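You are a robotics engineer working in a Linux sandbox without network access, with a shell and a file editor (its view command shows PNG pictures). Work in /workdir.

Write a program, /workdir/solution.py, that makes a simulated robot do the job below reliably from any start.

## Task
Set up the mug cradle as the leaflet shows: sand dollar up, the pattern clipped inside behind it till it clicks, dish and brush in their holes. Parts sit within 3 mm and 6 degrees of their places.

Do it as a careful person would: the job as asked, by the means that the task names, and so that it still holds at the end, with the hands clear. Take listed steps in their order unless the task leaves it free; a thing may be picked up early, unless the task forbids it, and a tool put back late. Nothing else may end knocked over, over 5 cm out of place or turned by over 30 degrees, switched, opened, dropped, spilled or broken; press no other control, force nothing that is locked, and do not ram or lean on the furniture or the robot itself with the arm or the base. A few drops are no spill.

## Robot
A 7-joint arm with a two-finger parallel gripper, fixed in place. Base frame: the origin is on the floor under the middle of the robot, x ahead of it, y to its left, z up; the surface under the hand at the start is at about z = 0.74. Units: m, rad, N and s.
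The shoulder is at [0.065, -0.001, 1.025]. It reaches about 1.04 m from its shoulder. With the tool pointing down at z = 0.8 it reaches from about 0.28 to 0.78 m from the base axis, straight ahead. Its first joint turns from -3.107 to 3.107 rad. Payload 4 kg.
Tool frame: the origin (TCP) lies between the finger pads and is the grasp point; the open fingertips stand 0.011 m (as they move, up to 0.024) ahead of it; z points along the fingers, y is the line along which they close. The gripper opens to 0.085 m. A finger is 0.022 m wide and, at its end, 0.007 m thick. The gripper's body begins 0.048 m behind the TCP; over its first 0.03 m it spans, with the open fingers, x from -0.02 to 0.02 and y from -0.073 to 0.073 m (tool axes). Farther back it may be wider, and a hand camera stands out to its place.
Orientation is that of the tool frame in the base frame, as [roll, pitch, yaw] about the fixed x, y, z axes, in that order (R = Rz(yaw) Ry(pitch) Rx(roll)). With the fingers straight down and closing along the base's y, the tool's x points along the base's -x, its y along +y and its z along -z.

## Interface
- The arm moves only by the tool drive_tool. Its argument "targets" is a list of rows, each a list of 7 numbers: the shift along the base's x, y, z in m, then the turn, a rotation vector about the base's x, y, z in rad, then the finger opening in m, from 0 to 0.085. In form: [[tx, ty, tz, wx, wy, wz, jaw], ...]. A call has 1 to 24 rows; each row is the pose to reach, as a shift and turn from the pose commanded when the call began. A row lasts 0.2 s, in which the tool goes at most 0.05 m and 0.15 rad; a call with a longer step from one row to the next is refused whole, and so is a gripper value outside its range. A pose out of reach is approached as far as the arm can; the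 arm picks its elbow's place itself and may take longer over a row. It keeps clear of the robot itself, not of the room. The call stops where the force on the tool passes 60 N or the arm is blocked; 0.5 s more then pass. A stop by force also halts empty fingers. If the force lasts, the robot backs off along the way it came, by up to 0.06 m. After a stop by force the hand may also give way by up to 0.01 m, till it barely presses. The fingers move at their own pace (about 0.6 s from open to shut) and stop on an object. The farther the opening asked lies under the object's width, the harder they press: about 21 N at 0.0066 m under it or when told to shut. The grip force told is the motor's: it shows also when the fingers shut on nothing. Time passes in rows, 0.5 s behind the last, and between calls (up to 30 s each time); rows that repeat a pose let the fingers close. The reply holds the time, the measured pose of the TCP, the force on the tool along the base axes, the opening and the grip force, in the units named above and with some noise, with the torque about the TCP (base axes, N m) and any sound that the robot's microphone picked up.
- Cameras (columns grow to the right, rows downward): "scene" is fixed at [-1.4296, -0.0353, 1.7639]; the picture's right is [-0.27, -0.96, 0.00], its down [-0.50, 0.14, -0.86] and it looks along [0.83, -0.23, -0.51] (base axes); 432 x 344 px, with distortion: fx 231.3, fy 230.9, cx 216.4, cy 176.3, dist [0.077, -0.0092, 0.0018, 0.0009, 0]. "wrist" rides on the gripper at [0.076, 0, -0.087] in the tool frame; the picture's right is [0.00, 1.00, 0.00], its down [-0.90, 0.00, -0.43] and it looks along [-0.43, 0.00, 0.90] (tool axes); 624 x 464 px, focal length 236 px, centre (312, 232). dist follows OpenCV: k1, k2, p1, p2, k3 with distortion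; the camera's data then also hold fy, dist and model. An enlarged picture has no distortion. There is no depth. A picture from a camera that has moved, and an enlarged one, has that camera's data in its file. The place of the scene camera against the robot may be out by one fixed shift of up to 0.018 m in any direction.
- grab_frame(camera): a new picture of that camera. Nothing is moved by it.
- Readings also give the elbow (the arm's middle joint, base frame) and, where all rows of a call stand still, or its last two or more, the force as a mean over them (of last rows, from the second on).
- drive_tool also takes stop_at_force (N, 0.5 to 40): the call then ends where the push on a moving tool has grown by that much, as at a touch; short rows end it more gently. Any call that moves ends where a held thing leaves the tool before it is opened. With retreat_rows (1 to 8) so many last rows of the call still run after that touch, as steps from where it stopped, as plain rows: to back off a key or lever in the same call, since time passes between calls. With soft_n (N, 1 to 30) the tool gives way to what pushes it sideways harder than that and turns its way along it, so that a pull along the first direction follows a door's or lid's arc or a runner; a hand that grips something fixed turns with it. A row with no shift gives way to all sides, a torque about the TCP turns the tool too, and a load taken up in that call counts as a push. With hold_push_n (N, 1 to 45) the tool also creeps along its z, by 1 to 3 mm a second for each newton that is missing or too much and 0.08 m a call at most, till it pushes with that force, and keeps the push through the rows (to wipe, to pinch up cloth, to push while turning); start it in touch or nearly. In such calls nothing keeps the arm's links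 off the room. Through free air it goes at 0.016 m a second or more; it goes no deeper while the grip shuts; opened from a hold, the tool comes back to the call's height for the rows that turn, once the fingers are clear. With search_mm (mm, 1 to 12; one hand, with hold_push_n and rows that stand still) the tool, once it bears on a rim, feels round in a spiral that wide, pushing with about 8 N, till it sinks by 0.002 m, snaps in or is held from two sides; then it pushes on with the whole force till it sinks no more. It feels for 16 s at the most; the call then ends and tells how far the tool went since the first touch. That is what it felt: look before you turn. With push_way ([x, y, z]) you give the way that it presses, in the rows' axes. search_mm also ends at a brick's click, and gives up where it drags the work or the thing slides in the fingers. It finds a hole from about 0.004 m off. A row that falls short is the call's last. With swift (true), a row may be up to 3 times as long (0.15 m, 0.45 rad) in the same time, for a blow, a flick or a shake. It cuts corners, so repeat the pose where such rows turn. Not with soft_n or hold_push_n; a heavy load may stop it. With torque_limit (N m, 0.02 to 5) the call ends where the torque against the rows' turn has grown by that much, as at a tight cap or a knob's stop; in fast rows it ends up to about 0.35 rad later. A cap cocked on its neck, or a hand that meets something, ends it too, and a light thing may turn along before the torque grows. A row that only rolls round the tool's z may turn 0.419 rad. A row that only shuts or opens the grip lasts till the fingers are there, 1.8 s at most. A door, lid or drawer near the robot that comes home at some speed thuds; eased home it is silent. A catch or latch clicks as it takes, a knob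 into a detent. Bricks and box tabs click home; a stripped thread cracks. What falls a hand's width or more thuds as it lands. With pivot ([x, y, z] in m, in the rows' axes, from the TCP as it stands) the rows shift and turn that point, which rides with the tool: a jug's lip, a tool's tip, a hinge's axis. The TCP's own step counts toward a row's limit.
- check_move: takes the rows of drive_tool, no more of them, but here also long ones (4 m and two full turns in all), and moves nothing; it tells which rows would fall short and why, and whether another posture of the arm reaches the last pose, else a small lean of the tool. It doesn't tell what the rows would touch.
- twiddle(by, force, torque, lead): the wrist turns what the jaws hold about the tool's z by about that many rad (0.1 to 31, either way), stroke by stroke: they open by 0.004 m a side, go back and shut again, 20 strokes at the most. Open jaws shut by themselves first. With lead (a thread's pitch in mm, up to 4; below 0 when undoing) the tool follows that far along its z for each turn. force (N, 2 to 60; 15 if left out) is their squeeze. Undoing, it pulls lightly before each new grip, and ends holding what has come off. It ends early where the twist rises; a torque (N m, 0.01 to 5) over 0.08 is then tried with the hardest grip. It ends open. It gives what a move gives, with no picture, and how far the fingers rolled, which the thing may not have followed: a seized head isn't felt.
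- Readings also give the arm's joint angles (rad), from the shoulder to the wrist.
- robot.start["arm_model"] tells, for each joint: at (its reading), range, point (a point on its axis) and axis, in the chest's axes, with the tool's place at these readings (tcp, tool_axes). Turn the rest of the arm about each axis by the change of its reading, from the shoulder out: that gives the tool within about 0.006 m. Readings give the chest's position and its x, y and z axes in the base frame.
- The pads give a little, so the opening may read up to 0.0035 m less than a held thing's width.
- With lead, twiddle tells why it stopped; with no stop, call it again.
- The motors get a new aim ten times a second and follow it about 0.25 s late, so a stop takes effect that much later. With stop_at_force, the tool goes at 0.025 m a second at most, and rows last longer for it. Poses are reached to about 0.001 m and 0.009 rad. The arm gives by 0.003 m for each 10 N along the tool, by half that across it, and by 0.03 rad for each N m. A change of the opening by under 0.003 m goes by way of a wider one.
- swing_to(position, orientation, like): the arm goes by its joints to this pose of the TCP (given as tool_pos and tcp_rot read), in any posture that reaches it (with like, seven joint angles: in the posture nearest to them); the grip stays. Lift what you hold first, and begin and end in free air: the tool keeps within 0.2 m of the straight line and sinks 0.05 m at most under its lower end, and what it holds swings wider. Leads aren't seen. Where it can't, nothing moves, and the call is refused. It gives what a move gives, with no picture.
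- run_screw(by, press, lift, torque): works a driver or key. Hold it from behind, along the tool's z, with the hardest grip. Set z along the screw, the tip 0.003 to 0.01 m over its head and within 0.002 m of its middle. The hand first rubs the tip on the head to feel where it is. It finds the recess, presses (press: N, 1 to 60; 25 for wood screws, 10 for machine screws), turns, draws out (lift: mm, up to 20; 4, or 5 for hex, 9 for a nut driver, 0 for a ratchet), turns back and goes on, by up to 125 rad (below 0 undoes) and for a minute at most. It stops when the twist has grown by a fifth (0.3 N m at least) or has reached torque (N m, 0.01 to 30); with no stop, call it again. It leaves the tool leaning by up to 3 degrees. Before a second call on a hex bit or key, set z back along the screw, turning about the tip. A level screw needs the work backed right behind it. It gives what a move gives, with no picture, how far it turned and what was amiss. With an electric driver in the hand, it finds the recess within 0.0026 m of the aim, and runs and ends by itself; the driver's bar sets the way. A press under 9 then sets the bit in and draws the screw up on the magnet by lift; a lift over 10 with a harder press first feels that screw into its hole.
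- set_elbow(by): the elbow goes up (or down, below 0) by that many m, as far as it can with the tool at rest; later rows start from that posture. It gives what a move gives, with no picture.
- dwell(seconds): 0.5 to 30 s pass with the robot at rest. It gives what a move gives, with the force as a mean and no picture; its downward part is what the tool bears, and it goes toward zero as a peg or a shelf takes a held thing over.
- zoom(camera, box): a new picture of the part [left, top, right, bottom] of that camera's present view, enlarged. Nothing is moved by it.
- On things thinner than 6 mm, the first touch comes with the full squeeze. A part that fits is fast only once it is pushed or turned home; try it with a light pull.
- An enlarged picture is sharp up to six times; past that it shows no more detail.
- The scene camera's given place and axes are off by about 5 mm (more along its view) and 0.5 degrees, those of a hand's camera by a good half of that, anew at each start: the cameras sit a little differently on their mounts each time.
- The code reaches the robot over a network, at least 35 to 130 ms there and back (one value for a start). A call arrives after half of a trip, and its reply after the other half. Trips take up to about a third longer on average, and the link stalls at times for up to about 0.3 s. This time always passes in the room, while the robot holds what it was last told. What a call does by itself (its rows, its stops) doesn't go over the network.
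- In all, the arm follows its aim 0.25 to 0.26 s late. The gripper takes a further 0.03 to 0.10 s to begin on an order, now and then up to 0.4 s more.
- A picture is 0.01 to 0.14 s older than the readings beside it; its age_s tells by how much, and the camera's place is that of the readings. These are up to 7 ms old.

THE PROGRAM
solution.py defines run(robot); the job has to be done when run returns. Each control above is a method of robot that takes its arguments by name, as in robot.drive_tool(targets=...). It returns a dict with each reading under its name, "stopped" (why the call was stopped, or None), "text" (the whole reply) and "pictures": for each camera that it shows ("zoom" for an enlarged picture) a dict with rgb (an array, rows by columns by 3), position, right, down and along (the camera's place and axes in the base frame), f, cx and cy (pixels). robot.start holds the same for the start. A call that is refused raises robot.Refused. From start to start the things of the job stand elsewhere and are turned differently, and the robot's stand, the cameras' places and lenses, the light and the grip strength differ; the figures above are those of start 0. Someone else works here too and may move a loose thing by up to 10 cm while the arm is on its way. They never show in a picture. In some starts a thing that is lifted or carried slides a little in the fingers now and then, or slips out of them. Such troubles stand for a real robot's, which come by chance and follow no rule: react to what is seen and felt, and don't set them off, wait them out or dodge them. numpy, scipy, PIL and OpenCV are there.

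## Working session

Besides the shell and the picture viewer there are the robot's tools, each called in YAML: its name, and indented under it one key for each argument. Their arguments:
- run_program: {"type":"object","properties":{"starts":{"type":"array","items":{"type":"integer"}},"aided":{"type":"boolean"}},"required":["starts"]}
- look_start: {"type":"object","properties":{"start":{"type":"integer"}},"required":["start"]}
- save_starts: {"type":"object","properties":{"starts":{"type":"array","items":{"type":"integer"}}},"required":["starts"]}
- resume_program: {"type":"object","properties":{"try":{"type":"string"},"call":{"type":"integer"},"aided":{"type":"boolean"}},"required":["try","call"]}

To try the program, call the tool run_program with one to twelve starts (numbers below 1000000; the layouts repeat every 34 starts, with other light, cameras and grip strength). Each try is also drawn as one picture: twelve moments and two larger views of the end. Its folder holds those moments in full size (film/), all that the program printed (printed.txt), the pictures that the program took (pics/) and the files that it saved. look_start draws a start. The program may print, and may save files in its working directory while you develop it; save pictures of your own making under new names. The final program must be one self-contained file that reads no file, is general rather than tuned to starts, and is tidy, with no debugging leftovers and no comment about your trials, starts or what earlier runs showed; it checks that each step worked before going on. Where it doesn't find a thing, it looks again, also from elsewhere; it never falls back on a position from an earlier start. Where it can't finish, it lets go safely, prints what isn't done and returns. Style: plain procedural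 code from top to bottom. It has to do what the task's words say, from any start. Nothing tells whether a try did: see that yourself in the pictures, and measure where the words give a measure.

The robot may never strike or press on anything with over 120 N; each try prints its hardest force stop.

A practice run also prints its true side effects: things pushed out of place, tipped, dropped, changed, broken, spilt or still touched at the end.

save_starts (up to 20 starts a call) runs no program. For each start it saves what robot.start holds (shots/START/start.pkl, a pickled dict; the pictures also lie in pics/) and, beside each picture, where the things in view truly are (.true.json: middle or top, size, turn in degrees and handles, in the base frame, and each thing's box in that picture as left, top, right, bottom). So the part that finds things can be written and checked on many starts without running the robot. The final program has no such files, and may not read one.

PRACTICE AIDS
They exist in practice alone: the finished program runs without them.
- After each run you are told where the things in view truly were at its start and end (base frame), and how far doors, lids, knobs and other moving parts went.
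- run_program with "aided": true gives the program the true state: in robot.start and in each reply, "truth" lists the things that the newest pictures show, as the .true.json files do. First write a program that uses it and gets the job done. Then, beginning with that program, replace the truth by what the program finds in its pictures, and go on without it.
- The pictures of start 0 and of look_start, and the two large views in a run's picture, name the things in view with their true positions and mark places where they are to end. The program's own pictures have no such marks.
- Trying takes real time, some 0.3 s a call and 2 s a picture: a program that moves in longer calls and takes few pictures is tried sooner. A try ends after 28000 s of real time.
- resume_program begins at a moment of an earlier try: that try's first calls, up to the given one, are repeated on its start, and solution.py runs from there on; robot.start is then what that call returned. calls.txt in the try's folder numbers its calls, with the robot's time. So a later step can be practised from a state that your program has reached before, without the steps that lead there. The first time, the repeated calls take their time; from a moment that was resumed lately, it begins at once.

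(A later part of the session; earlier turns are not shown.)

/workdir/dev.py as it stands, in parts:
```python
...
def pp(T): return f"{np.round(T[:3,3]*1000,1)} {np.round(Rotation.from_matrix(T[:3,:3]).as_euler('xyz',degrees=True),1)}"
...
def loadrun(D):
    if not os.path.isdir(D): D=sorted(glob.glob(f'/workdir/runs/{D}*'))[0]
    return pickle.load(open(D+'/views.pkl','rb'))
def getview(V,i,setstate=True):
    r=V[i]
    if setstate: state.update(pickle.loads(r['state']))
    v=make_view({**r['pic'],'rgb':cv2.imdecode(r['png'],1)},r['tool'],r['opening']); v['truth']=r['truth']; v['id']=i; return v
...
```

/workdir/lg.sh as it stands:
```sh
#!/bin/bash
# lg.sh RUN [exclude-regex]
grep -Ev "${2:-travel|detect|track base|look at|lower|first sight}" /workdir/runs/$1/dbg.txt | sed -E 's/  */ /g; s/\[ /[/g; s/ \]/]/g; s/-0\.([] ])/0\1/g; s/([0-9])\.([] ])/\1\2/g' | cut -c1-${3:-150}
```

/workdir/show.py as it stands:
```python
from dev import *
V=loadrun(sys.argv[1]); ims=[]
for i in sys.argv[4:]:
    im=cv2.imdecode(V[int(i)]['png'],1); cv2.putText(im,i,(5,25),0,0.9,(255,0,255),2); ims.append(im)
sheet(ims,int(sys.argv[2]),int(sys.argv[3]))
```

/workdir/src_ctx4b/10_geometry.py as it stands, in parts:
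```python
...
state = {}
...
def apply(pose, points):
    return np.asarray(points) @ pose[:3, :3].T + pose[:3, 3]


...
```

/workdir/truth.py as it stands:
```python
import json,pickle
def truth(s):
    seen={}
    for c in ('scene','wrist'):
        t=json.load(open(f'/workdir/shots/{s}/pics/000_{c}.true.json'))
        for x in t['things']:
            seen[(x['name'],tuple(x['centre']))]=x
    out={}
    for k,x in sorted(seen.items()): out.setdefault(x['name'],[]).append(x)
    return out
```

```bash
cd /workdir && ./lg.sh 038_start32 "travel|first sight|tap|push" 170 | head -230
```

```text
[c8 v5] ! ['out of reach, approached as far as the arm can: row 1']
[c14 v8] ! ['out of reach, approached as far as the arm can: row 1']
[c18 v10] base [352.3 451.1 760] [0 0 -45] 0.9932 [76.7 -0.3 -89.3] [-25.5 0.1 90.1]
[c18 v10] detect rear saddle [94.2 659 746] [0 0 148.7] 1
[c18 v10] detect front saddle [43 690.1 746] [0 0 148.7] 1
[c18 v10] detect foot peg [189.5 671.7 746] [0 0 0] 1
[c18 v10] detect handle peg [127.2 569.1 746] [0 0 0] 1
[c18 v10] detect mug [554.7 281.5 758.4] [0 0 154.5] 1
[c18 v10] detect clip [688.4 267.9 839.8] [-6.3 -0.2 -45.5] 0.8242
[c18 v10] detect dish [498.5 182.3 758] [0 0 0] 0.9958
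[c18 v10] detect brush [565.6 122.3 746] [0 0 0] 0.8815
[c18 v10] PLAN rear saddle False 1.644 [0 -28.6 45.3] [180 15 90] [1.48 1.2 0 0.43 -0.12 1.75 -0.46] [1.07 0.83 0 1.22 -0.07 1.34 -0.26]
[c20 v11] look at rear saddle [-0.5 0.1 0] [0 0 0.1] 0.7992
[c23 v12] look at rear saddle [-0.1 -0.3 0] [0 0 0] 0.8087
[c25 v12] gripped 0.0121 [-0.15 -0.17 0.28]
[c26 v12] TROUBLE the rear saddle slipped out of the fingers
[c34 v15] detect rear saddle [91.6 654.8 751.9] [5.9 0.3 148.6] 0.9745
[c34 v15] PLAN rear saddle False 1.224 [0 -30 45.5] [180 0 90] [1.52 1.01 0 0.79 -0.05 1.43 -0.49] [1.11 0.65 0 1.54 0 0.95 -0.33]
[c36 v16] look at rear saddle [-0.4 0 0] [0 0 0.1] 0.8462
[c39 v17] look at rear saddle [-0.1 -0.2 0] [0 0 -0.1] 0.864
[c41 v17] gripped 0.0121 [-0.01 -0.42 0.38]
[c44 v18] track base True [-0.7 0.1 0] [0 0 0] 0.9738
[c53 v19] look at rear saddle [-0.1 -0.3 0] [0 0 -0.1] 0.9154
[c53 v19] PLAN front saddle False 2.42 [0 28.6 45.3] [-180 -15 90] [1.63 0.98 0 0.91 0.18 1.04 -0.68] [1.01 0.6 -0.01 1.68 0.12 0.6 -0.33]
[c55 v20] look at front saddle [-0.8 0.6 0] [0 0 0] 0.6245
[c58 v21] look at front saddle [-0.2 -0.9 0] [0 0 0] 0.6962
[c60 v21] gripped 0.0121 [0.08 0.05 0.09]
[c61 v21] ! ['stopped in row 7: the held thing left the tool; the commanded pose is now the measured one']
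[c62 v21] TROUBLE the front saddle slipped out of the fingers
[c70 v24] detect front saddle [44.7 703.7 763.2] [23.4 89.9 -13.6] 0.817
[c76 v27] detect front saddle [44.7 703.5 763.4] [3.9 89.4 -33] 0.7991
[c76 v27] PLAN front saddle True 12.31 [15.6 53.5 33.2] [-90 0 105] [1.69 0.83 -0.01 1.27 0.25 0.87 2.23] [0.31 0.94 0 1.56 -1.24 1.49 2.51]
[c78 v27] ! ['out of reach, approached as far as the arm can: row 1']
[c80 v28] look at front saddle [0 -0.3 0.6] [0 0 0] 0.9109
[c83 v29] look at front saddle [0 0 0.2] [0 0 0] 0.8884
[c85 v29] gripped 0.0669 [0.17 -0.08 0.13]
[c89 v30] track base True [0.5 -0.7 0] [0 0 -0.2] 0.8974
[c90 v31] in hand [-4.7 -2.9 1] [-0.8 0.1 -3.9] 0.9554
[c92 v32] in hand [0.1 0 0.1] [0 0 0.1] 0.802
[c94 v33] in hand [0 0 0] [0 0 0] 0.7921
[c97 v33] set down [0.2 0.3 -0.58] [0.3 1.4 -0.6]
[c105 v36] detect front saddle [435.7 447.7 820.1] [-90.2 0.1 119.5] 0.8789
[c105 v36] PLAN front saddle False 4.15 [0 -27.2 44.8] [180 30 90] [1.23 0.76 0 2.32 -0.74 -1 0.05] [0.96 1.01 0 0.93 -0.09 1.72 -0.16]
[c109 v37] look at front saddle [-0.5 0 0.4] [0 -1.8 0] 0.1053
[c109 v37] TROUBLE the front saddle is not where it was
[c119 v40] detect front saddle [470.9 388.7 765.7] [66.7 -89.9 -38.9] 0.7922
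[c125 v43] detect front saddle [470.8 389 765.8] [-63 89.9 144.8] 0.8154
[c125 v43] PLAN front saddle True 10.82 [16.1 60.3 33.2] [90 0 -45] [1.18 1.14 0 0.85 0.58 1.7 -2.36] [0.46 0.67 0.01 1.53 -0.87 1.19 -1.05]
[c127 v43] ! ['out of reach, approached as far as the arm can: row 1']
[c129 v44] look at front saddle [0 -0.3 -0.4] [-0.1 0 0] 0.9805
[c132 v45] look at front saddle [0 -0.2 -0.2] [0.1 0 0] 0.8039
[c134 v45] gripped 0.067 [-0.07 0.28 0.3]
[c138 v46] track base False [0.9 0.3 0] [0 0 0.3] 0.9932
[c139 v47] in hand [-1.1 -0.9 -0.6] [-0.1 -0.5 0.5] 0.974
[c141 v48] in hand [0.1 -0.1 -0.1] [-0.1 0.2 -0.2] 0.9614
[c143 v49] in hand [-0.1 0 0] [-0.1 0.2 -0.1] 0.9571
[c146 v49] set down [-0.75 -0.53 -0.63] [-0.4 -0.9 0.3]
[c154 v52] detect front saddle [433.9 446.9 819.8] [-90 0.1 119.8] 0.8682
[c154 v52] PLAN front saddle False 5.7 [0 -27.2 44.8] [180 30 90] [1.23 0.76 0 2.32 -0.74 -1 0.05] [0.96 1.01 0 0.93 -0.09 1.72 -0.16]
[c158 v53] look at front saddle [0 0 0.4] [0 -1.4 0] 0.104
[c158 v53] TROUBLE the front saddle is not where it was
[c168 v56] detect front saddle [467.9 386.7 765.9] [36.5 -89.8 -8] 0.8231
[c174 v59] detect front saddle [467.9 386.9 766] [8.3 -89.4 20.3] 0.8443
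[c174 v59] PLAN front saddle True 11.6 [16.6 56.8 33.2] [90 0 -60] [1.1 0.96 0 1.09 0.42 1.43 -2.3] [0.4 0.57 0 2.08 -1.65 0.93 -0.57]
[c176 v59] ! ['out of reach, approached as far as the arm can: row 1']
[c178 v60] look at front saddle [0 0 -0.5] [0 0 0] 0.9615
[c181 v61] look at front saddle [0 0.3 0] [0 0 0] 0.9031
[c183 v61] gripped 0.0666 [-0.21 -0.11 0.02]
[c187 v62] track base False [0.4 0 0] [0 0 0.4] 0.9286
[c188 v63] in hand [-2 -0.6 -0.1] [-0.3 -0.3 -2] 0.953
[c190 v64] in hand [0.1 0 0] [-0.1 -0.1 -0.1] 0.9829
[c192 v65] in hand [0 0 0] [0 0 0] 0.9744
[c195 v65] set down [-0.27 -0.6 -6.06] [-0.1 0.2 -0.2]
[c203 v68] detect front saddle [436.3 432.5 820.2] [-90.1 0 90.1] 0.8435
[c203 v68] PLAN front saddle False 6.671 [0 -54.8 62.8] [-180 -30 90] [1.46 0.66 -0.01 1.89 1.34 1.09 0.69] [1.27 0.38 0.17 2.2 1 0.13 -1.31]
[c205 v69] look at front saddle [-0.7 0 -0.1] [0 0 0] 0.9769
[c208 v70] look at front saddle [0.3 0 -0.3] [0 0 0] 0.9583
[c210 v70] gripped 0.0117 [-0.06 0.27 -0.3]
[c214 v71] track base True [0.3 0.5 0] [0 0 0.1] 1
[c215 v72] in hand [-0.5 2.5 -0.1] [0.2 0 0.2] 0.9952
[c217 v73] in hand [0.1 -0.5 0.2] [-0.6 -0.1 -0.1] 0.9952
[c219 v74] in hand [0.1 0 0] [-0.1 -0.1 -0.1] 0.9952
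[c231 v75] look at front saddle [-0.2 -1.3 0] [0 0 -0.2] 0.9077
[c231 v75] PLAN foot peg False 0.6616 [0 1.4 69.8] [180 15 90] [1.26 1 0 0.78 -0.27 1.31 -1.72] [1.02 0.76 0 1.28 -0.27 1.19 -1.17]
[c233 v76] look at foot peg [-0.1 -0.2 0] [0 0 0] 0.9903
[c237 v76] gripped 0.0159 [0.27 0.04 0.28]
[c240 v77] track base True [0.2 -0.1 0] [0 0 0] 1
[c249 v78] look at foot peg [-0.5 0.1 0] [0 0 0] 0.9813
[c249 v78] PLAN handle peg False 0.5303 [0 0 70] [180 0 90] [1.45 0.76 0 1.26 0 1.13 -0.58] [0.99 0.86 0 1.04 0 1.25 -0.21]
[c251 v79] look at handle peg [-0.1 -0.5 0] [0 0 0] 1
[c255 v79] gripped 0.0156 [-0.07 -0.07 0.06]
[c258 v80] track base True [-0.4 0.4 0] [0 0 0.1] 0.8908
[c272 v83] track base True [0.5 -0.5 0] [0 0 0] 0.9269
[c272 v83] inspect rear saddle [-0.2 -0.1 -0.6] [-0.1 -0.1 0] 0.9751
[c272 v83] inspect front saddle [0.1 4.4 4.4] [4.8 0 -0.2] 0.9657
[c272 v83] inspect foot peg [0.1 0.5 -0.4] [0.1 -0.1 0] 0.9779
[c272 v83] inspect handle peg [0.1 0.6 -0.2] [-0.1 0.1 0.1] 0.9867
[c272 v83] PLAN front saddle False 1.687 [0 -28.6 45.3] [180 15 90] [0.99 0.74 0 1.38 -0.04 1.2 -0.19] [0.98 0.8 0 1.28 -0.05 1.32 -0.18]
[c274 v84] look at front saddle [-0.7 0.1 0] [0 0 0] 0.7903
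[c277 v85] look at front saddle [-0.2 -0.3 0] [0 0 0.2] 0.7869
[c279 v85] gripped 0.0121 [0.21 -0.25 -0.02]
[c282 v86] track base True [-0.6 0.4 0] [0 0 0.1] 0.9583
[c294 v87] look at front saddle [-0.7 -0.5 0] [0 0 -0.2] 0.8776
[c300 v90] detect mug [554.7 280.3 757.5] [0 0 158.5] 0.9944
[c300 v90] PLAN mug False 1.243 [-52.7 13.1 91.6] [-173.9 -34.8 -103.5] [0.2 0.59 0.03 1.69 -0.88 0.69 1.47] [0.53 0.67 0 1.68 -0.84 1.25 -1.02]
[c302 v91] look at mug [0.1 0.2 0] [0 0 0] 1
[c305 v92] look at mug [0.1 0 0] [0 0 0] 0.988
[c307 v92] gripped 0.0059 [-0.67 0.21 0.66]
[c311 v93] track base True [0.2 -0.3 0] [0 0 0] 0.9535
[c312 v94] in hand [-1.1 -14.1 -2.4] [-7.1 0.2 0] 1
[c314 v95] in hand [1.8 0 -1] [0.1 -1 1.1] 0.9706
[c316 v96] in hand [-0.3 -0.5 0.3] [-0.5 0 0] 0.9559
[c319 v96] set down [-0.78 0.55 0.39] [0.3 0.9 -1.5]
[c327 v99] track base True [0.2 -0.2 0] [0 0 0] 0.8494
[c327 v99] inspect rear saddle [-0.6 0.4 -0.1] [0.2 0 -0.2] 0.8395
[c327 v99] inspect front saddle [-0.1 0.1 -0.5] [0.1 0.1 -0.4] 0.8824
[c327 v99] inspect foot peg [-0.2 0.5 -0.3] [0 0.1 0] 0.9841
[c327 v99] inspect handle peg [0.5 0 0.4] [-1.2 -0.4 0] 0.6415
[c327 v99] inspect mug [0.2 -0.4 3.6] [0.4 0 0] 0.9821
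[c333 v102] detect clip [689.6 267.3 838] [-6.3 -0.3 -44.6] 0.8185
[c333 v102] PLAN clip False 2.103 [0 -8.5 28.8] [-180 -30 90] [0.32 0.72 0.01 1.24 -0.26 0.82 0.62] [0.33 0.87 0.01 1.35 -0.81 1.49 -0.79]
[c335 v103] look at clip [-0.5 -0.2 0] [0 0 -0.4] 0.9637
[c338 v104] look at clip [-0.4 0.1 0] [0 0 0.1] 0.963
[c340 v104] gripped 0.0162 [-0.05 0.06 -0.04]
[c344 v105] track base False [0.1 0.5 0] [0 0 0] 0.95
[c345 v106] in hand [-0.1 0.5 -2.4] [-0.6 0.1 -0.3] 0.9007
[c346 v107] look at mug [0.3 -0.1 0.2] [0.2 0.1 0] 0.7869
[c348 v108] look at mug [-0.1 0.1 0.1] [-0.1 0 0] 0.7925
[c350 v109] in hand [-0.1 -0.1 -0.3] [0.3 0.2 0.1] 0.8742
[c360 v110] look at mug [0 0.2 -0.9] [-0.3 0.1 -0.3] 0.9697
[c361 v111] look at clip [0.1 0.3 2.9] [0 -1.4 0.2] 0.6762
[c367 v111] ! ['heard: snap']
[c372 v112] look at mug [-0.1 0.1 1.5] [0 -0.1 -0.2] 0.9845
[c378 v115] track base True [-0.7 0 0] [0 0 -0.1] 0.9624
[c378 v115] inspect rear saddle [-0.3 0.3 -0.6] [0.2 0.3 -0.1] 0.8493
[c378 v115] inspect front saddle [-0.1 0.1 0.3] [0 0.4 -0.3] 0.8286
[c378 v115] inspect foot peg [0 -0.1 -0.3] [-0.4 0.1 0] 0.992
[c378 v115] inspect handle peg [0.3 0 0.3] [-0.5 -0.2 0] 0.8125
[c378 v115] inspect clipped mug [0.4 -0.4 1.5] [0.4 0.1 0] 0.9706
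[c378 v115] PLAN dish False 0.851 [0 4.3 35.4] [180 15 90] [0.54 0.68 0 1.55 0.26 1.07 0.88] [0.69 0.7 0 1.53 -0.24 1.08 -0.82]
[c380 v116] look at dish [-0.8 -0.3 0] [0 0 0] 1
[c383 v117] look at dish [-0.1 -0.4 0] [0 0 0] 0.925
[c385 v117] gripped 0.0501 [0.05 0.09 -0.03]
[c388 v118] track base False [0.3 0.1 0] [0 0 0.2] 1
[c397 v119] look at dish [0.2 0.5 0] [0 0 0] 1
[c403 v122] detect brush [565.7 121.9 746] [0 0 0] 0.6748
[c403 v122] PLAN brush False 0.3575 [0 0 104.5] [180 0 90] [0.23 0.57 0 1.38 0 1.19 -0.76] [0.81 0.75 0 1.14 0 1.25 -1.07]
[c405 v123] look at brush [-0.6 -0.3 0] [0 0 0] 0.5233
[c409 v123] gripped 0.0116 [-0.32 -0.01 0.34]
[c410 v123] TROUBLE the brush slipped out of the fingers
[c417 v126] detect brush [565.5 123.1 746] [0 0 0] 0.7933
[c423 v129] detect brush [565.6 123 746] [0 0 0] 0.7333
[c423 v129] PLAN brush False 0.3409 [0 0 104.5] [180 0 90] [0.24 0.57 0 1.38 0 1.19 -1.11] [0.81 0.75 0 1.14 0 1.25 -1.07]
[c425 v130] look at brush [-0.2 -0.1 0] [0 0 0] 0.5345
[c429 v130] gripped 0.0122 [-0.31 -0.08 -0.3]
[c430 v130] ! ['stopped in row 12: the held thing left the tool; the commanded pose is now the measured one']
[c431 v130] TROUBLE the brush slipped out of the fingers
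[c438 v133] detect brush [537.7 335.4 765.2] [89.3 0 -140.3] 0.7454
[c444 v136] detect brush [537.7 335 764.3] [89 0 -140.5] 0.735
[c444 v136] PLAN brush False 4.328 [0 -22.6 70.5] [-180 60 -90] [0.98 0.88 -0.01 1.14 0.5 1.32 -2.04] [0.29 0.85 0 1.67 -1.27 1.14 -0.69]
[c446 v137] look at brush [0.5 0 -1.1] [0 0 0] 0.8358
[c449 v138] look at brush [0 0 1] [0 -0.1 0] 0.9366
[c451 v138] gripped 0.0117 [-0.15 0.16 0.05]
[c455 v139] track base False [1 0.1 0] [0 0 0.2] 0.8451
[c456 v140] in hand [0 1.5 -0.7] [2.8 0.2 -0.2] 1
[c458 v141] in hand [0 1.8 -0.5] [2.5 0.1 -0.1] 1
[c460 v142] in hand [0 0.9 -0.4] [1.3 0.1 -0.1] 1
[c534 v145] track base True [0.3 -0.1 0] [0 0 0.1] 0.9325
[c534 v145] inspect rear saddle [-0.3 0.3 -0.3] [0.1 0.1 -0.2] 0.863
[c534 v145] inspect front saddle [-0.3 0.2 -0.4] [0 0.2 -0.3] 0.8594
[c534 v145] inspect foot peg [0 0.4 -0.3] [0 0.1 0] 0.9836
[c534 v145] inspect handle peg [0.1 0.1 0.1] [-0.1 0 0] 0.8864
[c534 v145] inspect clipped mug [0.6 -0.4 1.1] [0.3 0 0] 0.9684
[c534 v145] inspect dish [0.3 -0.3 -0.5] [-0.1 -0.3 0] 0.9841
[c534 v145] inspect brush [-0.5 -0.9 0.1] [-0.4 0.3 0] 0.03916
[c541 v148] detect brush [467.8 409.2 765.2] [90 0 -165.4] 0.7318
[c547 v151] detect brush [468.1 408.7 766] [89.4 0 -165.2] 0.6872
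[c547 v151] PLAN brush False 14.22 [0 -20.3 57] [-90 -90 0] [0.86 0.84 0 1.1 -0.01 1.21 0.97] [0.25 1.16 0 1.98 1.24 -1.57 0]
[c549 v152] look at brush [-0.2 0 0] [0 0.2 0] 0.8481
[c552 v153] look at brush [-0.1 0 -0.7] [0 -0.1 0] 0.791
[c554 v153] gripped 0.0117 [0.2 -0.08 0.06]
[c562 v154] track base True [0 -0.2 0] [0 0 0] 0.05
[c566 v155] REFUSED swing_to it found no way there; nothing moved
[c568 v155] REFUSED swing_to it found no way there; nothing moved
[c574 v157] find base [96 671.6 760] [0 0 -31.4] 0.1959
[c574 v157] TROUBLE the cradle base is nowhere in sight
[c577 v158] in hand [-0.1 0 0.8] [-1.6 -0.2 0.5] 0.8723
[c579 v159] in hand [-0.2 -0.1 0] [0.1 0.1 0.1] 0.8877
[c581 v160] in hand [-0.1 -0.1 0.1] [-0.1 0 0.1] 0.8877
[c584 v160] set down [0.14 0.58 -1.43] [0.2 0.6 -1]
[c592 v163] detect brush [468.8 408.3 766.1] [89.8 0 -165.5] 0.7448
[c592 v163] PLAN brush False 14.4 [0 -20.3 57] [-90 -90 0] [0.86 0.84 0 1.09 0 1.21 0.96] [0.25 1.16 0 1.98 1.24 -1.57 0]
[c594 v164] look at brush [-0.1 0 0.1] [0 0.1 0] 0.8481
[c597 v165] look at brush [-0.1 0 0] [0 0 0] 0.8172
[c599 v165] gripped 0.0118 [0 -0.07 -0.02]
[c607 v166] track base False [0 0.2 0] [0 0 0] 0.05
[c611 v167] REFUSED swing_to it found no way there; nothing moved
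[c613 v167] REFUSED swing_to it found no way there; nothing moved
[c619 v169] find base [96.2 670.7 760] [0 0 -32.2] 0.2081
[c619 v169] TROUBLE the cradle base is nowhere in sight
[c626 v170] track base False [0 0 0] [0 0 0] 0.05
[c630 v171] REFUSED swing_to it found no way there; nothing moved
[c632 v171] REFUSED swing_to it found no way there; nothing moved
[c638 v173] find base [97.1 670.6 760] [0 0 -31.3] 0.1959
[c638 v173] TROUBLE the cradle base is nowhere in sight
[c641 v174] in hand [-0.2 -0.5 -1.5] [-1.1 -0.2 0.4] 0.8925
[c643 v175] in hand [-0.2 -0.3 0] [-0.1 0.1 0.1] 0.8763
[c645 v176] in hand [-0.1 0.1 0] [0.1 0 0.1] 0.8877
[c648 v176] set down [-0.89 0.05 -1.51] [0.4 0.4 -0.8]
[c656 v179] detect brush [468.4 409.1 765.3] [89.7 0 -165.7] 0.6914
[c656 v179] PLAN brush False 15.41 [0 -20.3 57] [-90 -90 0] [0.86 0.84 0 1.09 -0.01 1.21 0.96] [0.25 1.16 0 1.98 1.24 -1.57 0]
[c658 v180] look at brush [-0.6 0 -0.2] [0 0.2 0] 0.8519
[c660 v181] look at brush [0.4 0 -0.3] [0 -0.1 0] 0.7704
[c662 v182] look at brush [-0.3 0 0] [0 0.1 0] 0.708
[c664 v182] gripped 0.0118 [0.03 -0.08 0.16]
[c672 v183] track base True [0 0 0] [0 0 0] 0.05
[c676 v184] REFUSED swing_to it found no way there; nothing moved
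[c678 v184] REFUSED swing_to it found no way there; nothing moved
[c684 v186] find base [95.7 671.7 760] [0 0 -31.3] 0.1912
[c684 v186] TROUBLE the cradle base is nowhere in sight
[c691 v187] track base False [0 0.4 0] [0 0 -0.1] 0.05
[c695 v188] REFUSED swing_to it found no way there; nothing moved
[c697 v188] REFUSED swing_to it found no way there; nothing moved
[c703 v190] find base [96.2 670.7 760] [0 0 -31.9] 0.1959
[c703 v190] TROUBLE the cradle base is nowhere in sight
[c706 v191] in hand [-0.2 -0.8 -2.8] [-1.6 -0.2 0.4] 0.8804
[c708 v192] in hand [-0.2 0 0] [0.1 0.1 0.1] 0.8696
[c710 v193] in hand [-0.1 -0.1 0] [-0.1 0 0.1] 0.8811
[c713 v193] set down [0.75 1.04 -1.37] [-0.4 -0.1 -0.3]
```

```bash
cd /workdir && python3 show.py 038_start32 4 400 33 34 36 37 139 140 142 154 155 156 157 166; grep -E "tap" runs/038_start32/dbg.txt | sed -E 's/  */ /g' | tail -24 | cut -c1-80; sed -n 104,111p runs/038_start32/log.txt | cut -c1-260
```

```text
[c391 v118] tap [0.44 5.34 9.69] [-0.2 -0.3 0.1]
[c394 v118] tap [-0.18 0.46 -0.21] [-0.4 -0.4 0.6]
[c463 v142] tap [ 0.45 5.25 10.31] [-0.4 -0.1 0.4]
[c466 v142] tap [ 0.34 -0.87 9.36] [-0.4 0.9 -0.3]
[c469 v142] tap [-1.51 -0.7 9.33] [-0.3 0.5 0.3]
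[c472 v142] tap [1.23 0.49 9.46] [-0.2 0.3 1.6]
[c475 v142] tap [ 0.8 -0.81 8.86] [-0.8 -0.3 0.3]
[c478 v142] tap [0.5 0.41 9.16] [-0.3 0.7 0.1]
[c481 v142] tap [-0.8 0.37 9.13] [0.6 0.7 0.3]
[c484 v142] tap [4.27 0.81 9.95] [-0.9 0. 1.3]
[c487 v142] tap [-2.52 -0.31 10.33] [-0.4 0.5 0.2]
[c490 v142] tap [ 2.44 -0.02 9.87] [0.3 0.4 0.3]
[c493 v142] tap [ 0.22 -1.05 9.46] [0.1 0.9 0.6]
[c496 v142] tap [-1.25 -0. 8.99] [-0.9 0.7 0.2]
[c499 v142] tap [-3.86 -0.17 8.55] [ 0.3 -0.7 -0.2]
[c502 v142] tap [ 3.5 -0.21 7.87] [ 0.2 -0.8 -0.1]
[c505 v142] tap [0.65 1.04 7.55] [-0.1 0.2 0. ]
[c508 v142] tap [-2.07 0.3 7.14] [0.6 0.7 0.4]
[c511 v142] tap [ 2.35 -0.55 6.77] [-0.2 0.3 0.3]
[c514 v142] tap [1.22 0.93 6.23] [ 0.2 -0.7 0.5]
[c517 v142] tap [ 0.42 -0.21 6.07] [-0.6 0.8 1.1]
[c520 v142] tap [-5.33 1.08 5.44] [-0.6 0.8 -0.3]
[c523 v142] tap [-0.33 0.59 5.2 ] [ 0.3 0.1 -0.5]
[c526 v142] tap [ 5.45 -0.64 4.8 ] [-0.7 0.9 0.5]
104 drive 15  t204.1 p[0.3629, 0.4349, 0.9845] F[0.3, -0.2, -0.5] M[0.02, -0.01, 0.01] o0.085 g0.0 q[1.2 0.5 0.  1.5 0.5 1.1 1.4]  ['mean force: [0.14, -0.18, 0.41]'] look_round/look_from/travel/drive
105 zoom 0 {'camera': 'wrist', 'box': [117, 26, 496, 308]}  fetch/study/look_round/snap
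106 swing 0  t209.0 p[0.2663, 0.5289, 0.9122] F[0.5, 0.2, 0.3] M[-0.01, -0.02, 0.0] o0.085 g0.0 q[ 1.2  0.5 -0.   1.8  0.1  0.4  1. ]   take/come_over/travel/swing
107 swing 0  t212.0 p[0.3077, 0.5392, 0.916] F[-0.4, 0.9, -0.4] M[-0.02, -0.04, -0.04] o0.085 g0.1 q[ 1.2  0.5  0.   2.1 -0.5 -0.3  0.6]   take/come_over/travel/swing
108 swing 0  t214.8 p[0.3971, 0.4256, 0.8626] F[0.8, 0.2, -0.7] M[-0.03, 0.0, 0.01] o0.085 g0.0 q[ 1.2  0.8  0.   2.3 -0.7 -1.   0. ]   take/come_over/travel/swing
109 zoom 0 {'camera': 'wrist', 'box': [149, 155, 475, 398]}  fetch/take/look_at_part/snap
110 drive 2  t216.4 p[0.3969, 0.4259, 0.8625] F[0.9, 0.5, -0.9] M[-0.02, 0.01, 0.0] o0.0359 g0.1 q[ 1.2  0.8  0.   2.3 -0.7 -1.   0. ]  ['mean force: [0.01, -0.05, 0.04]'] install/find/set_jaw/drive
111 drive 19  t221.1 p[0.2378, 0.5279, 1.0046] F[-0.2, -0.6, 0.2] M[0.01, -0.01, -0.01] o0.0359 g0.1 q[ 1.6  0.8 -0.1  1.  -2.4 -1.7  0.4]  ['mean force: [-0.36, 0.06, -0.02]'] look_round/look_from/travel/drive
```

View /workdir/pics/a.png

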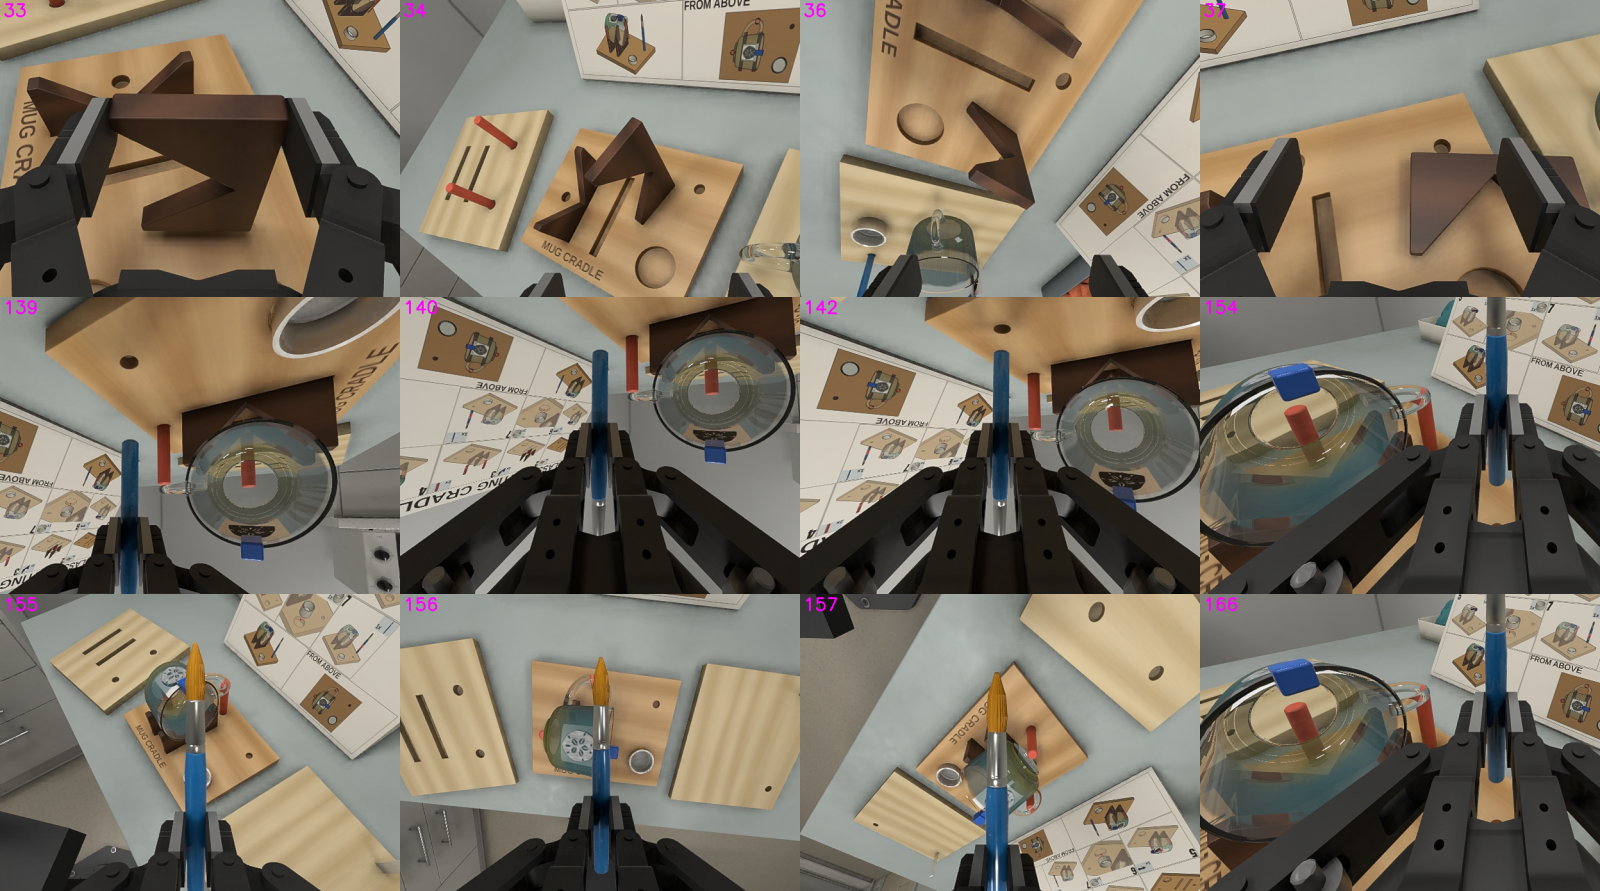

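```bash
cd /workdir && grep -H "slipped" runs/*/dbg.txt | sed -E 's/runs.//; s/.dbg.txt//; s/TROUBLE the//; s/slipped.*//' | awk '{printf "%s; ", $0}'; echo; ls runs | wc -l; grep -h travel runs/03[5-8]*/dbg.txt | awk '{print ($6<0)? "neg":"pos"}' | sort | uniq -c; grep -H travel runs/03[5-8]*/dbg.txt | awk '$6<0' | sed -E 's/runs.//; s/.dbg.txt//' | cut -c1-60
cat > t.py <<'E'
from dev import *
V=loadrun('038_start32')
for i in (138,139,140,141,142,143,154,158,160):
    v=getview(V,i)
    for x in v['truth']:
        if 'brush' in x['name']: print(i,{k:x[k] for k in x if k not in('name','box')})
    if state['held']:
        P=v['tool']@state['grip']; print('  est',pp(P),apply(P,Z*.075),P[:3,2])
E
python3 t.py
```

```text
020_start2:[c48 v19]  front saddle ; 021_start10:    raise Trouble(f"the {name} ; 021_start10:<run_path>.Trouble: the clip ; 021_start5:[c71 v26]  foot peg ; 021_start7:[c103 v33]  handle peg ; 026_start11:[c26 v12]  rear saddle ; 026_start4:[c71 v21]  foot peg ; 026_start7:[c73 v20]  foot peg ; 031_start13:[c45 v16]  front saddle ; 031_start3:[c26 v12]  rear saddle ; 034_start14:[c29 v14]  rear saddle ; 034_start14:[c65 v23]  front saddle ; 034_start14:[c100 v32]  foot peg ; 034_start14:[c155 v47]  handle peg ; 034_start15:[c26 v12]  rear saddle ; 034_start15:[c64 v21]  front saddle ; 034_start17:[c26 v12]  rear saddle ; 034_start17:[c62 v21]  front saddle ; 034_start17:[c83 v29]  front saddle ; 034_start17:[c103 v37]  front saddle ; 034_start17:[c123 v45]  front saddle ; 034_start17:[c144 v53]  front saddle ; 034_start17:[c164 v61]  front saddle ; 036_start15:[c82 v23]  foot peg ; 036_start15:[c133 v32]  handle peg ; 037_start18:[c80 v20]  foot peg ; 037_start28:[c64 v20]  foot peg ; 038_start32:[c26 v12]  rear saddle ; 038_start32:[c62 v21]  front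 saddle ; 038_start32:[c410 v123]  brush ; 038_start32:[c431 v130]  brush ; 
85
      8 neg
    857 pos
037_start18:[c289 v79] travel 11 0.38 -0.002437 [ 1.25  0.48
037_start20:[c169 v46] travel 27 0.38 -0.006638 [ 0.86  1.1 
037_start24:[c361 v75] travel 22 0.38 -0.005831 [ 1.16  0.5 
037_start28:[c162 v48] travel 21 0.38 -0.002113 [ 0.16  0.16
038_start32:[c27 v12] travel 23 0.38 -0.006722 [1.92 0.67 0.
038_start32:[c63 v21] travel 18 0.38 -7.324e-05 [ 1.12  0.44
038_start32:[c110 v37] travel 17 0.38 -0.0002716 [ 1.6   0.8
038_start33:[c224 v64] travel 24 0.38 -0.004593 [ 1.17  0.58
138 {'centre': [0.491, 0.392, 0.766], 'size': [0.012, 0.012, 0.15], 'yaw': 38.0, 'tilt': 89, 'foot_top_z': [0.756, 0.776]}
139 {'centre': [0.464, 0.423, 0.894], 'size': [0.012, 0.012, 0.15], 'yaw': -30.0, 'tilt': 1, 'foot_top_z': [0.818, 0.969]}
  est [463.8 422.9 820.3] [-0.2 -0.1 14.8] [0.46 0.42 0.9 ] [-0.  0.  1.]
140 {'centre': [0.464, 0.423, 0.894], 'size': [0.012, 0.012, 0.15], 'yaw': -30.0, 'tilt': 1, 'foot_top_z': [0.819, 0.969]}
  est [463.8 422.9 820.3] [-0.2 -0.1 14.8] [0.46 0.42 0.9 ] [-0.  0.  1.]
141 {'centre': [0.464, 0.425, 0.864], 'size': [0.012, 0.012, 0.15], 'yaw': -29.0, 'tilt': 2, 'foot_top_z': [0.789, 0.94]}
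  est [464.3 423.6 790.6] [ 0.  -0.1 14.8] [0.46 0.42 0.87] [-0. -0.  1.]
142 {'centre': [0.464, 0.426, 0.855], 'size': [0.012, 0.012, 0.15], 'yaw': -29.0, 'tilt': 5, 'foot_top_z': [0.78, 0.931]}
  est [465.2 423.  781. ] [-0.2 -0.  14.7] [0.47 0.42 0.86] [-0.  0.  1.]
143 {'centre': [0.449, 0.48, 0.766], 'size': [0.012, 0.012, 0.15], 'yaw': 15.0, 'tilt': 90, 'foot_top_z': [0.758, 0.775]}
154 {'centre': [0.463, 0.425, 0.895], 'size': [0.012, 0.012, 0.15], 'yaw': -52.0, 'tilt': 1, 'foot_top_z': [0.82, 0.97]}
  est [463.2 423.9 820.2] [-0.1 -0.3 -5. ] [0.46 0.42 0.9 ] [-0.  0.  1.]
158 {'centre': [0.45, 0.48, 0.848], 'size': [0.012, 0.012, 0.15], 'yaw': 14.0, 'tilt': 89, 'foot_top_z': [0.839, 0.857]}
  est [468.7 407.5 846.7] [-89.4   0.   14.8] [0.45 0.48 0.85] [-0.26  0.97  0.01]
160 {'centre': [0.449, 0.48, 0.781], 'size': [0.012, 0.012, 0.15], 'yaw': 12.0, 'tilt': 88, 'foot_top_z': [0.77, 0.792]}
  est [467.5 408.6 778.2] [-89.3  -0.   14.4] [0.45 0.48 0.78] [-0.25  0.97  0.01]
```

```bash
cd /workdir && grep -H "find base" runs/*/dbg.txt | sed -E 's/runs.//; s/.dbg.txt//; s/  */ /g' | grep -v 038_start32 | cut -c1-100; echo; grep -H "not where it was" runs/*/dbg.txt | grep TROUBLE | sed -E 's/runs.//; s/.dbg.txt//; s/TROUBLE the//; s/is not where.*//' | awk '{printf "%s; ", $0}'; echo; ls runs/038_start32 runs/038_start32/film | head -30; cat sm.py
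```

```text
021_start0:[c67 v26]  foot peg ; 021_start10:[c211 v71]  mug ; 031_start12:[c243 v69]  brush ; 031_start16:[c81 v24]  handle peg ; 031_start24:[c202 v47]  clip ; 037_start27:[c218 v65]  dish ; 038_start32:[c109 v37]  front saddle ; 038_start32:[c158 v53]  front saddle ; 
runs/038_start32:
calls.txt
dbg.txt
film
film.png
log.txt
pics
printed.txt
solution.py
views.pkl

runs/038_start32/film:
00_0s.png
01_43s.png
02_88s.png
03_161s.png
04_225s.png
05_319s.png
06_442s.png
07_615s.png
08_800s.png
09_988s.png
10_1155s.png
11_1328s.png
# compact summary of runs
from dev import *
import re
for R in sorted(glob.glob(f'runs/{sys.argv[1]}*')):
    if not os.path.isdir(R): continue
    L=open(R+'/dbg.txt').read().split('\n'); out=[]; taps=0
    for l in L:
        if 'PLAN' in l or 'SLIDE' in l:
            if taps: out[-1]+=f'{taps}'
            taps=0; m=re.search(r'PLAN ([a-z ]+) (True|False|\d)',l); out.append(''.join(w[0] for w in m[1].split())+('^' if m[2]=='True' else '') if m else 'slide')
        taps+=' tap ' in l
        if 'TROUBLE' in l or 'REFUSED' in l or 'pop' in l or 'Traceback' in l: out.append('<'+l[1:l.find(']')]+' '+l[l.find(']')+2:].replace('TROUBLE the ','')[:26]+'>')
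    if taps: out[-1]+=f'{taps}'
    F=[(np.linalg.norm(eval(m[1])),l.split()[0]) for l in open(R+'/log.txt') if (m:=re.search(r' F(\[.*?\])',l)) and 'push_clip' not in l]
    print(R[5:],' '.join(out),'Fmax %.0f@%s'%max(F))
    V=loadrun(R); T={}
    if V[-1]['truth']:
        for r in V[-3:]:
            for x in r['truth']: T[(x['name'],round(x['centre'][0]*50),round(x['centre'][1]*50))]=x
        b=[x for x in T.values() if x['name']=='cradle base'][0]; B=shift([*b['centre'][:2],0.76])@turn(Z*b['yaw']*DEG)
        print('     ',' '.join(f"{x['name'].split()[-1]}({p[0]:.1f},{p[1]:.1f})t{x['tilt']}" if x['name'][-3:] in('mug','lip') else f"{x['name'].split()[-1][0]}t{x['tilt']}" for x in T.values() if x['name'] in NAMES.values() for p in [apply(inverse(B),x['centre'])*1e3]))
```

```bash
cd /workdir && ./lg.sh 038_start22 "travel|first sight|tap|push|inspect (rear|front|foot|handle)|track base" 150 | sed -n '/PLAN mug/,$p' | head -70
```

```text
[c112 v29] PLAN mug False 1.84 [-47.5 26.3 91.6] [-173.9 -34.8 -118.5] [0.35 1.08 0 0.66 -0.51 1.75 2.01] [0.63 0.7 0 1.59 -0.81 1.36 -1.36]
[c114 v30] look at mug [0 -0.2 0] [0 0 0] 1
[c117 v31] look at mug [0.1 -0.4 0] [0 0 0] 0.9577
[c119 v31] gripped 0.0059 [-0.11 -0.18 -0.09]
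[c124 v33] in hand [0.2 -1.2 0.8] [0.3 -1.6 -1.1] 0.9412
[c126 v34] in hand [0.8 2.4 -1.2] [0 0.1 0.7] 1
[c128 v35] in hand [0.5 2.5 -0.4] [0 0.1 0.7] 1
[c131 v35] set down [0.43 4.43 19.15] [2.6 2.6 -0.6]
[c131 v35] TROUBLE the mug does not come down into its place
[c133 v36] in hand [1.1 -2.7 -0.7] [0.6 -0.9 0.2] 0.9851
[c135 v37] in hand [2.4 4.6 -1.5] [-0.1 -0.6 1.3] 0.9254
[c137 v38] in hand [0.4 2.3 -0.9] [-0.6 0.1 1] 0.9385
[c140 v38] set down [0.98 6.06 23.76] [2.8 3.7 1]
[c140 v38] TROUBLE the mug does not come down into its place
[c144 v39] in hand [-2.2 -7.7 1] [-3.3 0.6 -0.8] 0.2381
[c146 v40] in hand [-2.2 -6.5 1.1] [-1.9 -0.1 -1.1] 0.2031
[c148 v41] in hand [-1.3 -3.6 0.8] [-0.4 -0.6 -1] 0.2656
[c151 v41] set down [0.84 -0.73 -2.53] [0.1 -0.2 -2.7]
[c160 v44] detect mug [507.3 314.8 757.2] [0.1 0.1 -102.5] 0.9444
[c160 v44] PLAN mug False 1.91 [-47.6 25.8 90.3] [-174.2 -29.9 -117.9] [0.42 1.06 0 0.65 -0.42 1.75 2.03] [0.59 0.72 0 1.63 -0.89 1.36 -1.27]
[c162 v45] look at mug [0.1 0 0] [0 0 0] 1
[c165 v46] look at mug [0 -0.6 0] [0 0 0] 0.9444
[c167 v46] gripped 0.0058 [0.02 -0.04 -0.24]
[c172 v48] in hand [0.5 -0.1 0.3] [0.1 -1.2 -0.5] 0.9851
[c174 v49] in hand [1.3 5.3 -2.5] [-0.1 0.4 1.6] 0.9048
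[c176 v50] in hand [-1.8 2.9 -3.4] [-0.9 2.2 1.4] 0.9683
[c179 v50] set down [-1.26 5.05 18.28] [3.4 2.8 1.5]
[c179 v50] TROUBLE the mug does not come down into its place
[c181 v51] in hand [2.1 -1.4 4.9] [1.4 -2.7 -1.1] 0.9355
[c183 v52] in hand [1.5 3.6 -0.6] [-0.5 -0.3 1.4] 0.9077
[c185 v53] in hand [0.3 2.5 -0.7] [-0.5 0.1 1.3] 0.9062
[c188 v53] set down [0.03 5.65 22.84] [2.8 3.4 1.1]
[c188 v53] TROUBLE the mug does not come down into its place
[c193 v54] in hand [-2.1 -1.9 -1.6] [-0.9 1.1 -0.1] 0.1786
[c195 v55] in hand [-3 -0.8 -1.5] [1.5 0.6 -0.9] 0.2069
[c197 v56] in hand [-2.3 -2.3 -1.6] [-1.6 1.6 0] 0.1429
[c200 v56] set down [-0.43 0.79 -1.43] [0.2 -0.2 -2.2]
[c208 v59] detect mug [494.8 325.3 757.3] [0 0 147.5] 0.9861
[c208 v59] PLAN mug False 1.354 [-54.3 -1 91.6] [-173.9 -34.8 -88.5] [0.32 0.52 0.03 1.81 -0.95 0.62 1.51] [0.59 0.59 0.01 1.95 -1.09 1.01 -0.6]
[c210 v60] look at mug [0 -0.4 0] [0 0 0] 1
[c213 v61] look at mug [0.1 -0.3 0] [0 0 0] 0.9012
[c215 v61] gripped 0.0063 [-0.34 -0.29 -0.05]
[c220 v63] in hand [-0.1 -1.6 0.7] [0.8 -0.8 0.4] 0.9855
[c222 v64] in hand [0.3 -0.2 0] [-0.3 -0.4 0] 0.9403
[c224 v65] in hand [0.2 0 -0.1] [0 -0.2 0] 0.9254
[c227 v65] set down [1.2 1.11 -0.74] [-0.2 0 0.6]
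[c235 v68] inspect mug [0.2 -0.4 3.9] [0.3 0.1 0.1] 0.988
[c241 v71] detect clip [648.1 284.3 837.7] [-6.5 -0.2 -47.9] 0.8172
[c241 v71] PLAN clip False 1.96 [0 -8.5 28.8] [-180 -30 90] [0.39 0.64 0.01 1.39 -0.21 0.73 0.49] [0.39 0.81 0.01 1.5 -0.86 1.4 -0.76]
[c243 v72] look at clip [-0.1 0 0] [0 0 -0.2] 0.9558
[c246 v73] look at clip [0 -0.1 0] [0 0 0] 0.9514
[c248 v73] gripped 0.0164 [-0.13 0.42 0.81]
[c253 v75] in hand [-0.2 0.8 -1.5] [-0.3 0.2 -0.5] 0.8065
[c254 v76] look at mug [-0.3 -0.2 0.5] [0.3 -0.1 0] 0.7667
[c256 v77] look at mug [-0.1 0 0.2] [0 0 0] 0.7018
[c258 v78] in hand [-0.2 0.1 0] [0.1 0.2 -0.1] 0.8544
[c269 v79] look at mug [-0.2 0.2 -0.2] [0 0 -0.2] 0.9773
[c270 v80] look at clip [0.2 0.2 1.9] [0 -0.8 0.1] 0.5443
[c277 v80] ! ['heard: snap']
[c282 v81] look at mug [0.2 0.3 1] [0 0.3 0.1] 0.9922
[c288 v84] inspect clipped mug [0.1 -0.4 2.6] [0.7 0.3 0.1] 0.9157
[c288 v84] PLAN clipped mug False 1.128 [0 61.4 122.2] [-180 -40 -90] [0.54 0.66 0.01 1.54 -0.78 1.27 -0.96] [0.61 0.6 0 1.54 -0.78 1.27 -1.06]
[c291 v85] look at clipped mug [-0.3 0 0.4] [-0.1 -0.1 0] 1
[c294 v86] look at clipped mug [0.1 -0.1 0.4] [0.1 0.1 0] 0.9107
[c296 v86] gripped 0.0161 [0.33 0.4 0.02]
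[c298 v87] in hand [1.1 -1.4 0.8] [-0.9 -0.3 0.3] 0.9519
[c300 v88] in hand [0.5 -0.4 0.2] [-0.2 -0.3 0] 0.9519
[c302 v89] in hand [-0.2 0.1 0] [0 0.1 0] 0.9429
[c305 v89] set down [0.85 -0.31 -0.76] [-0.3 0.2 -1.3]
[c313 v92] inspect clipped mug [0 -0.2 -0.1] [0.2 -0.1 -0.2] 0.9006
```

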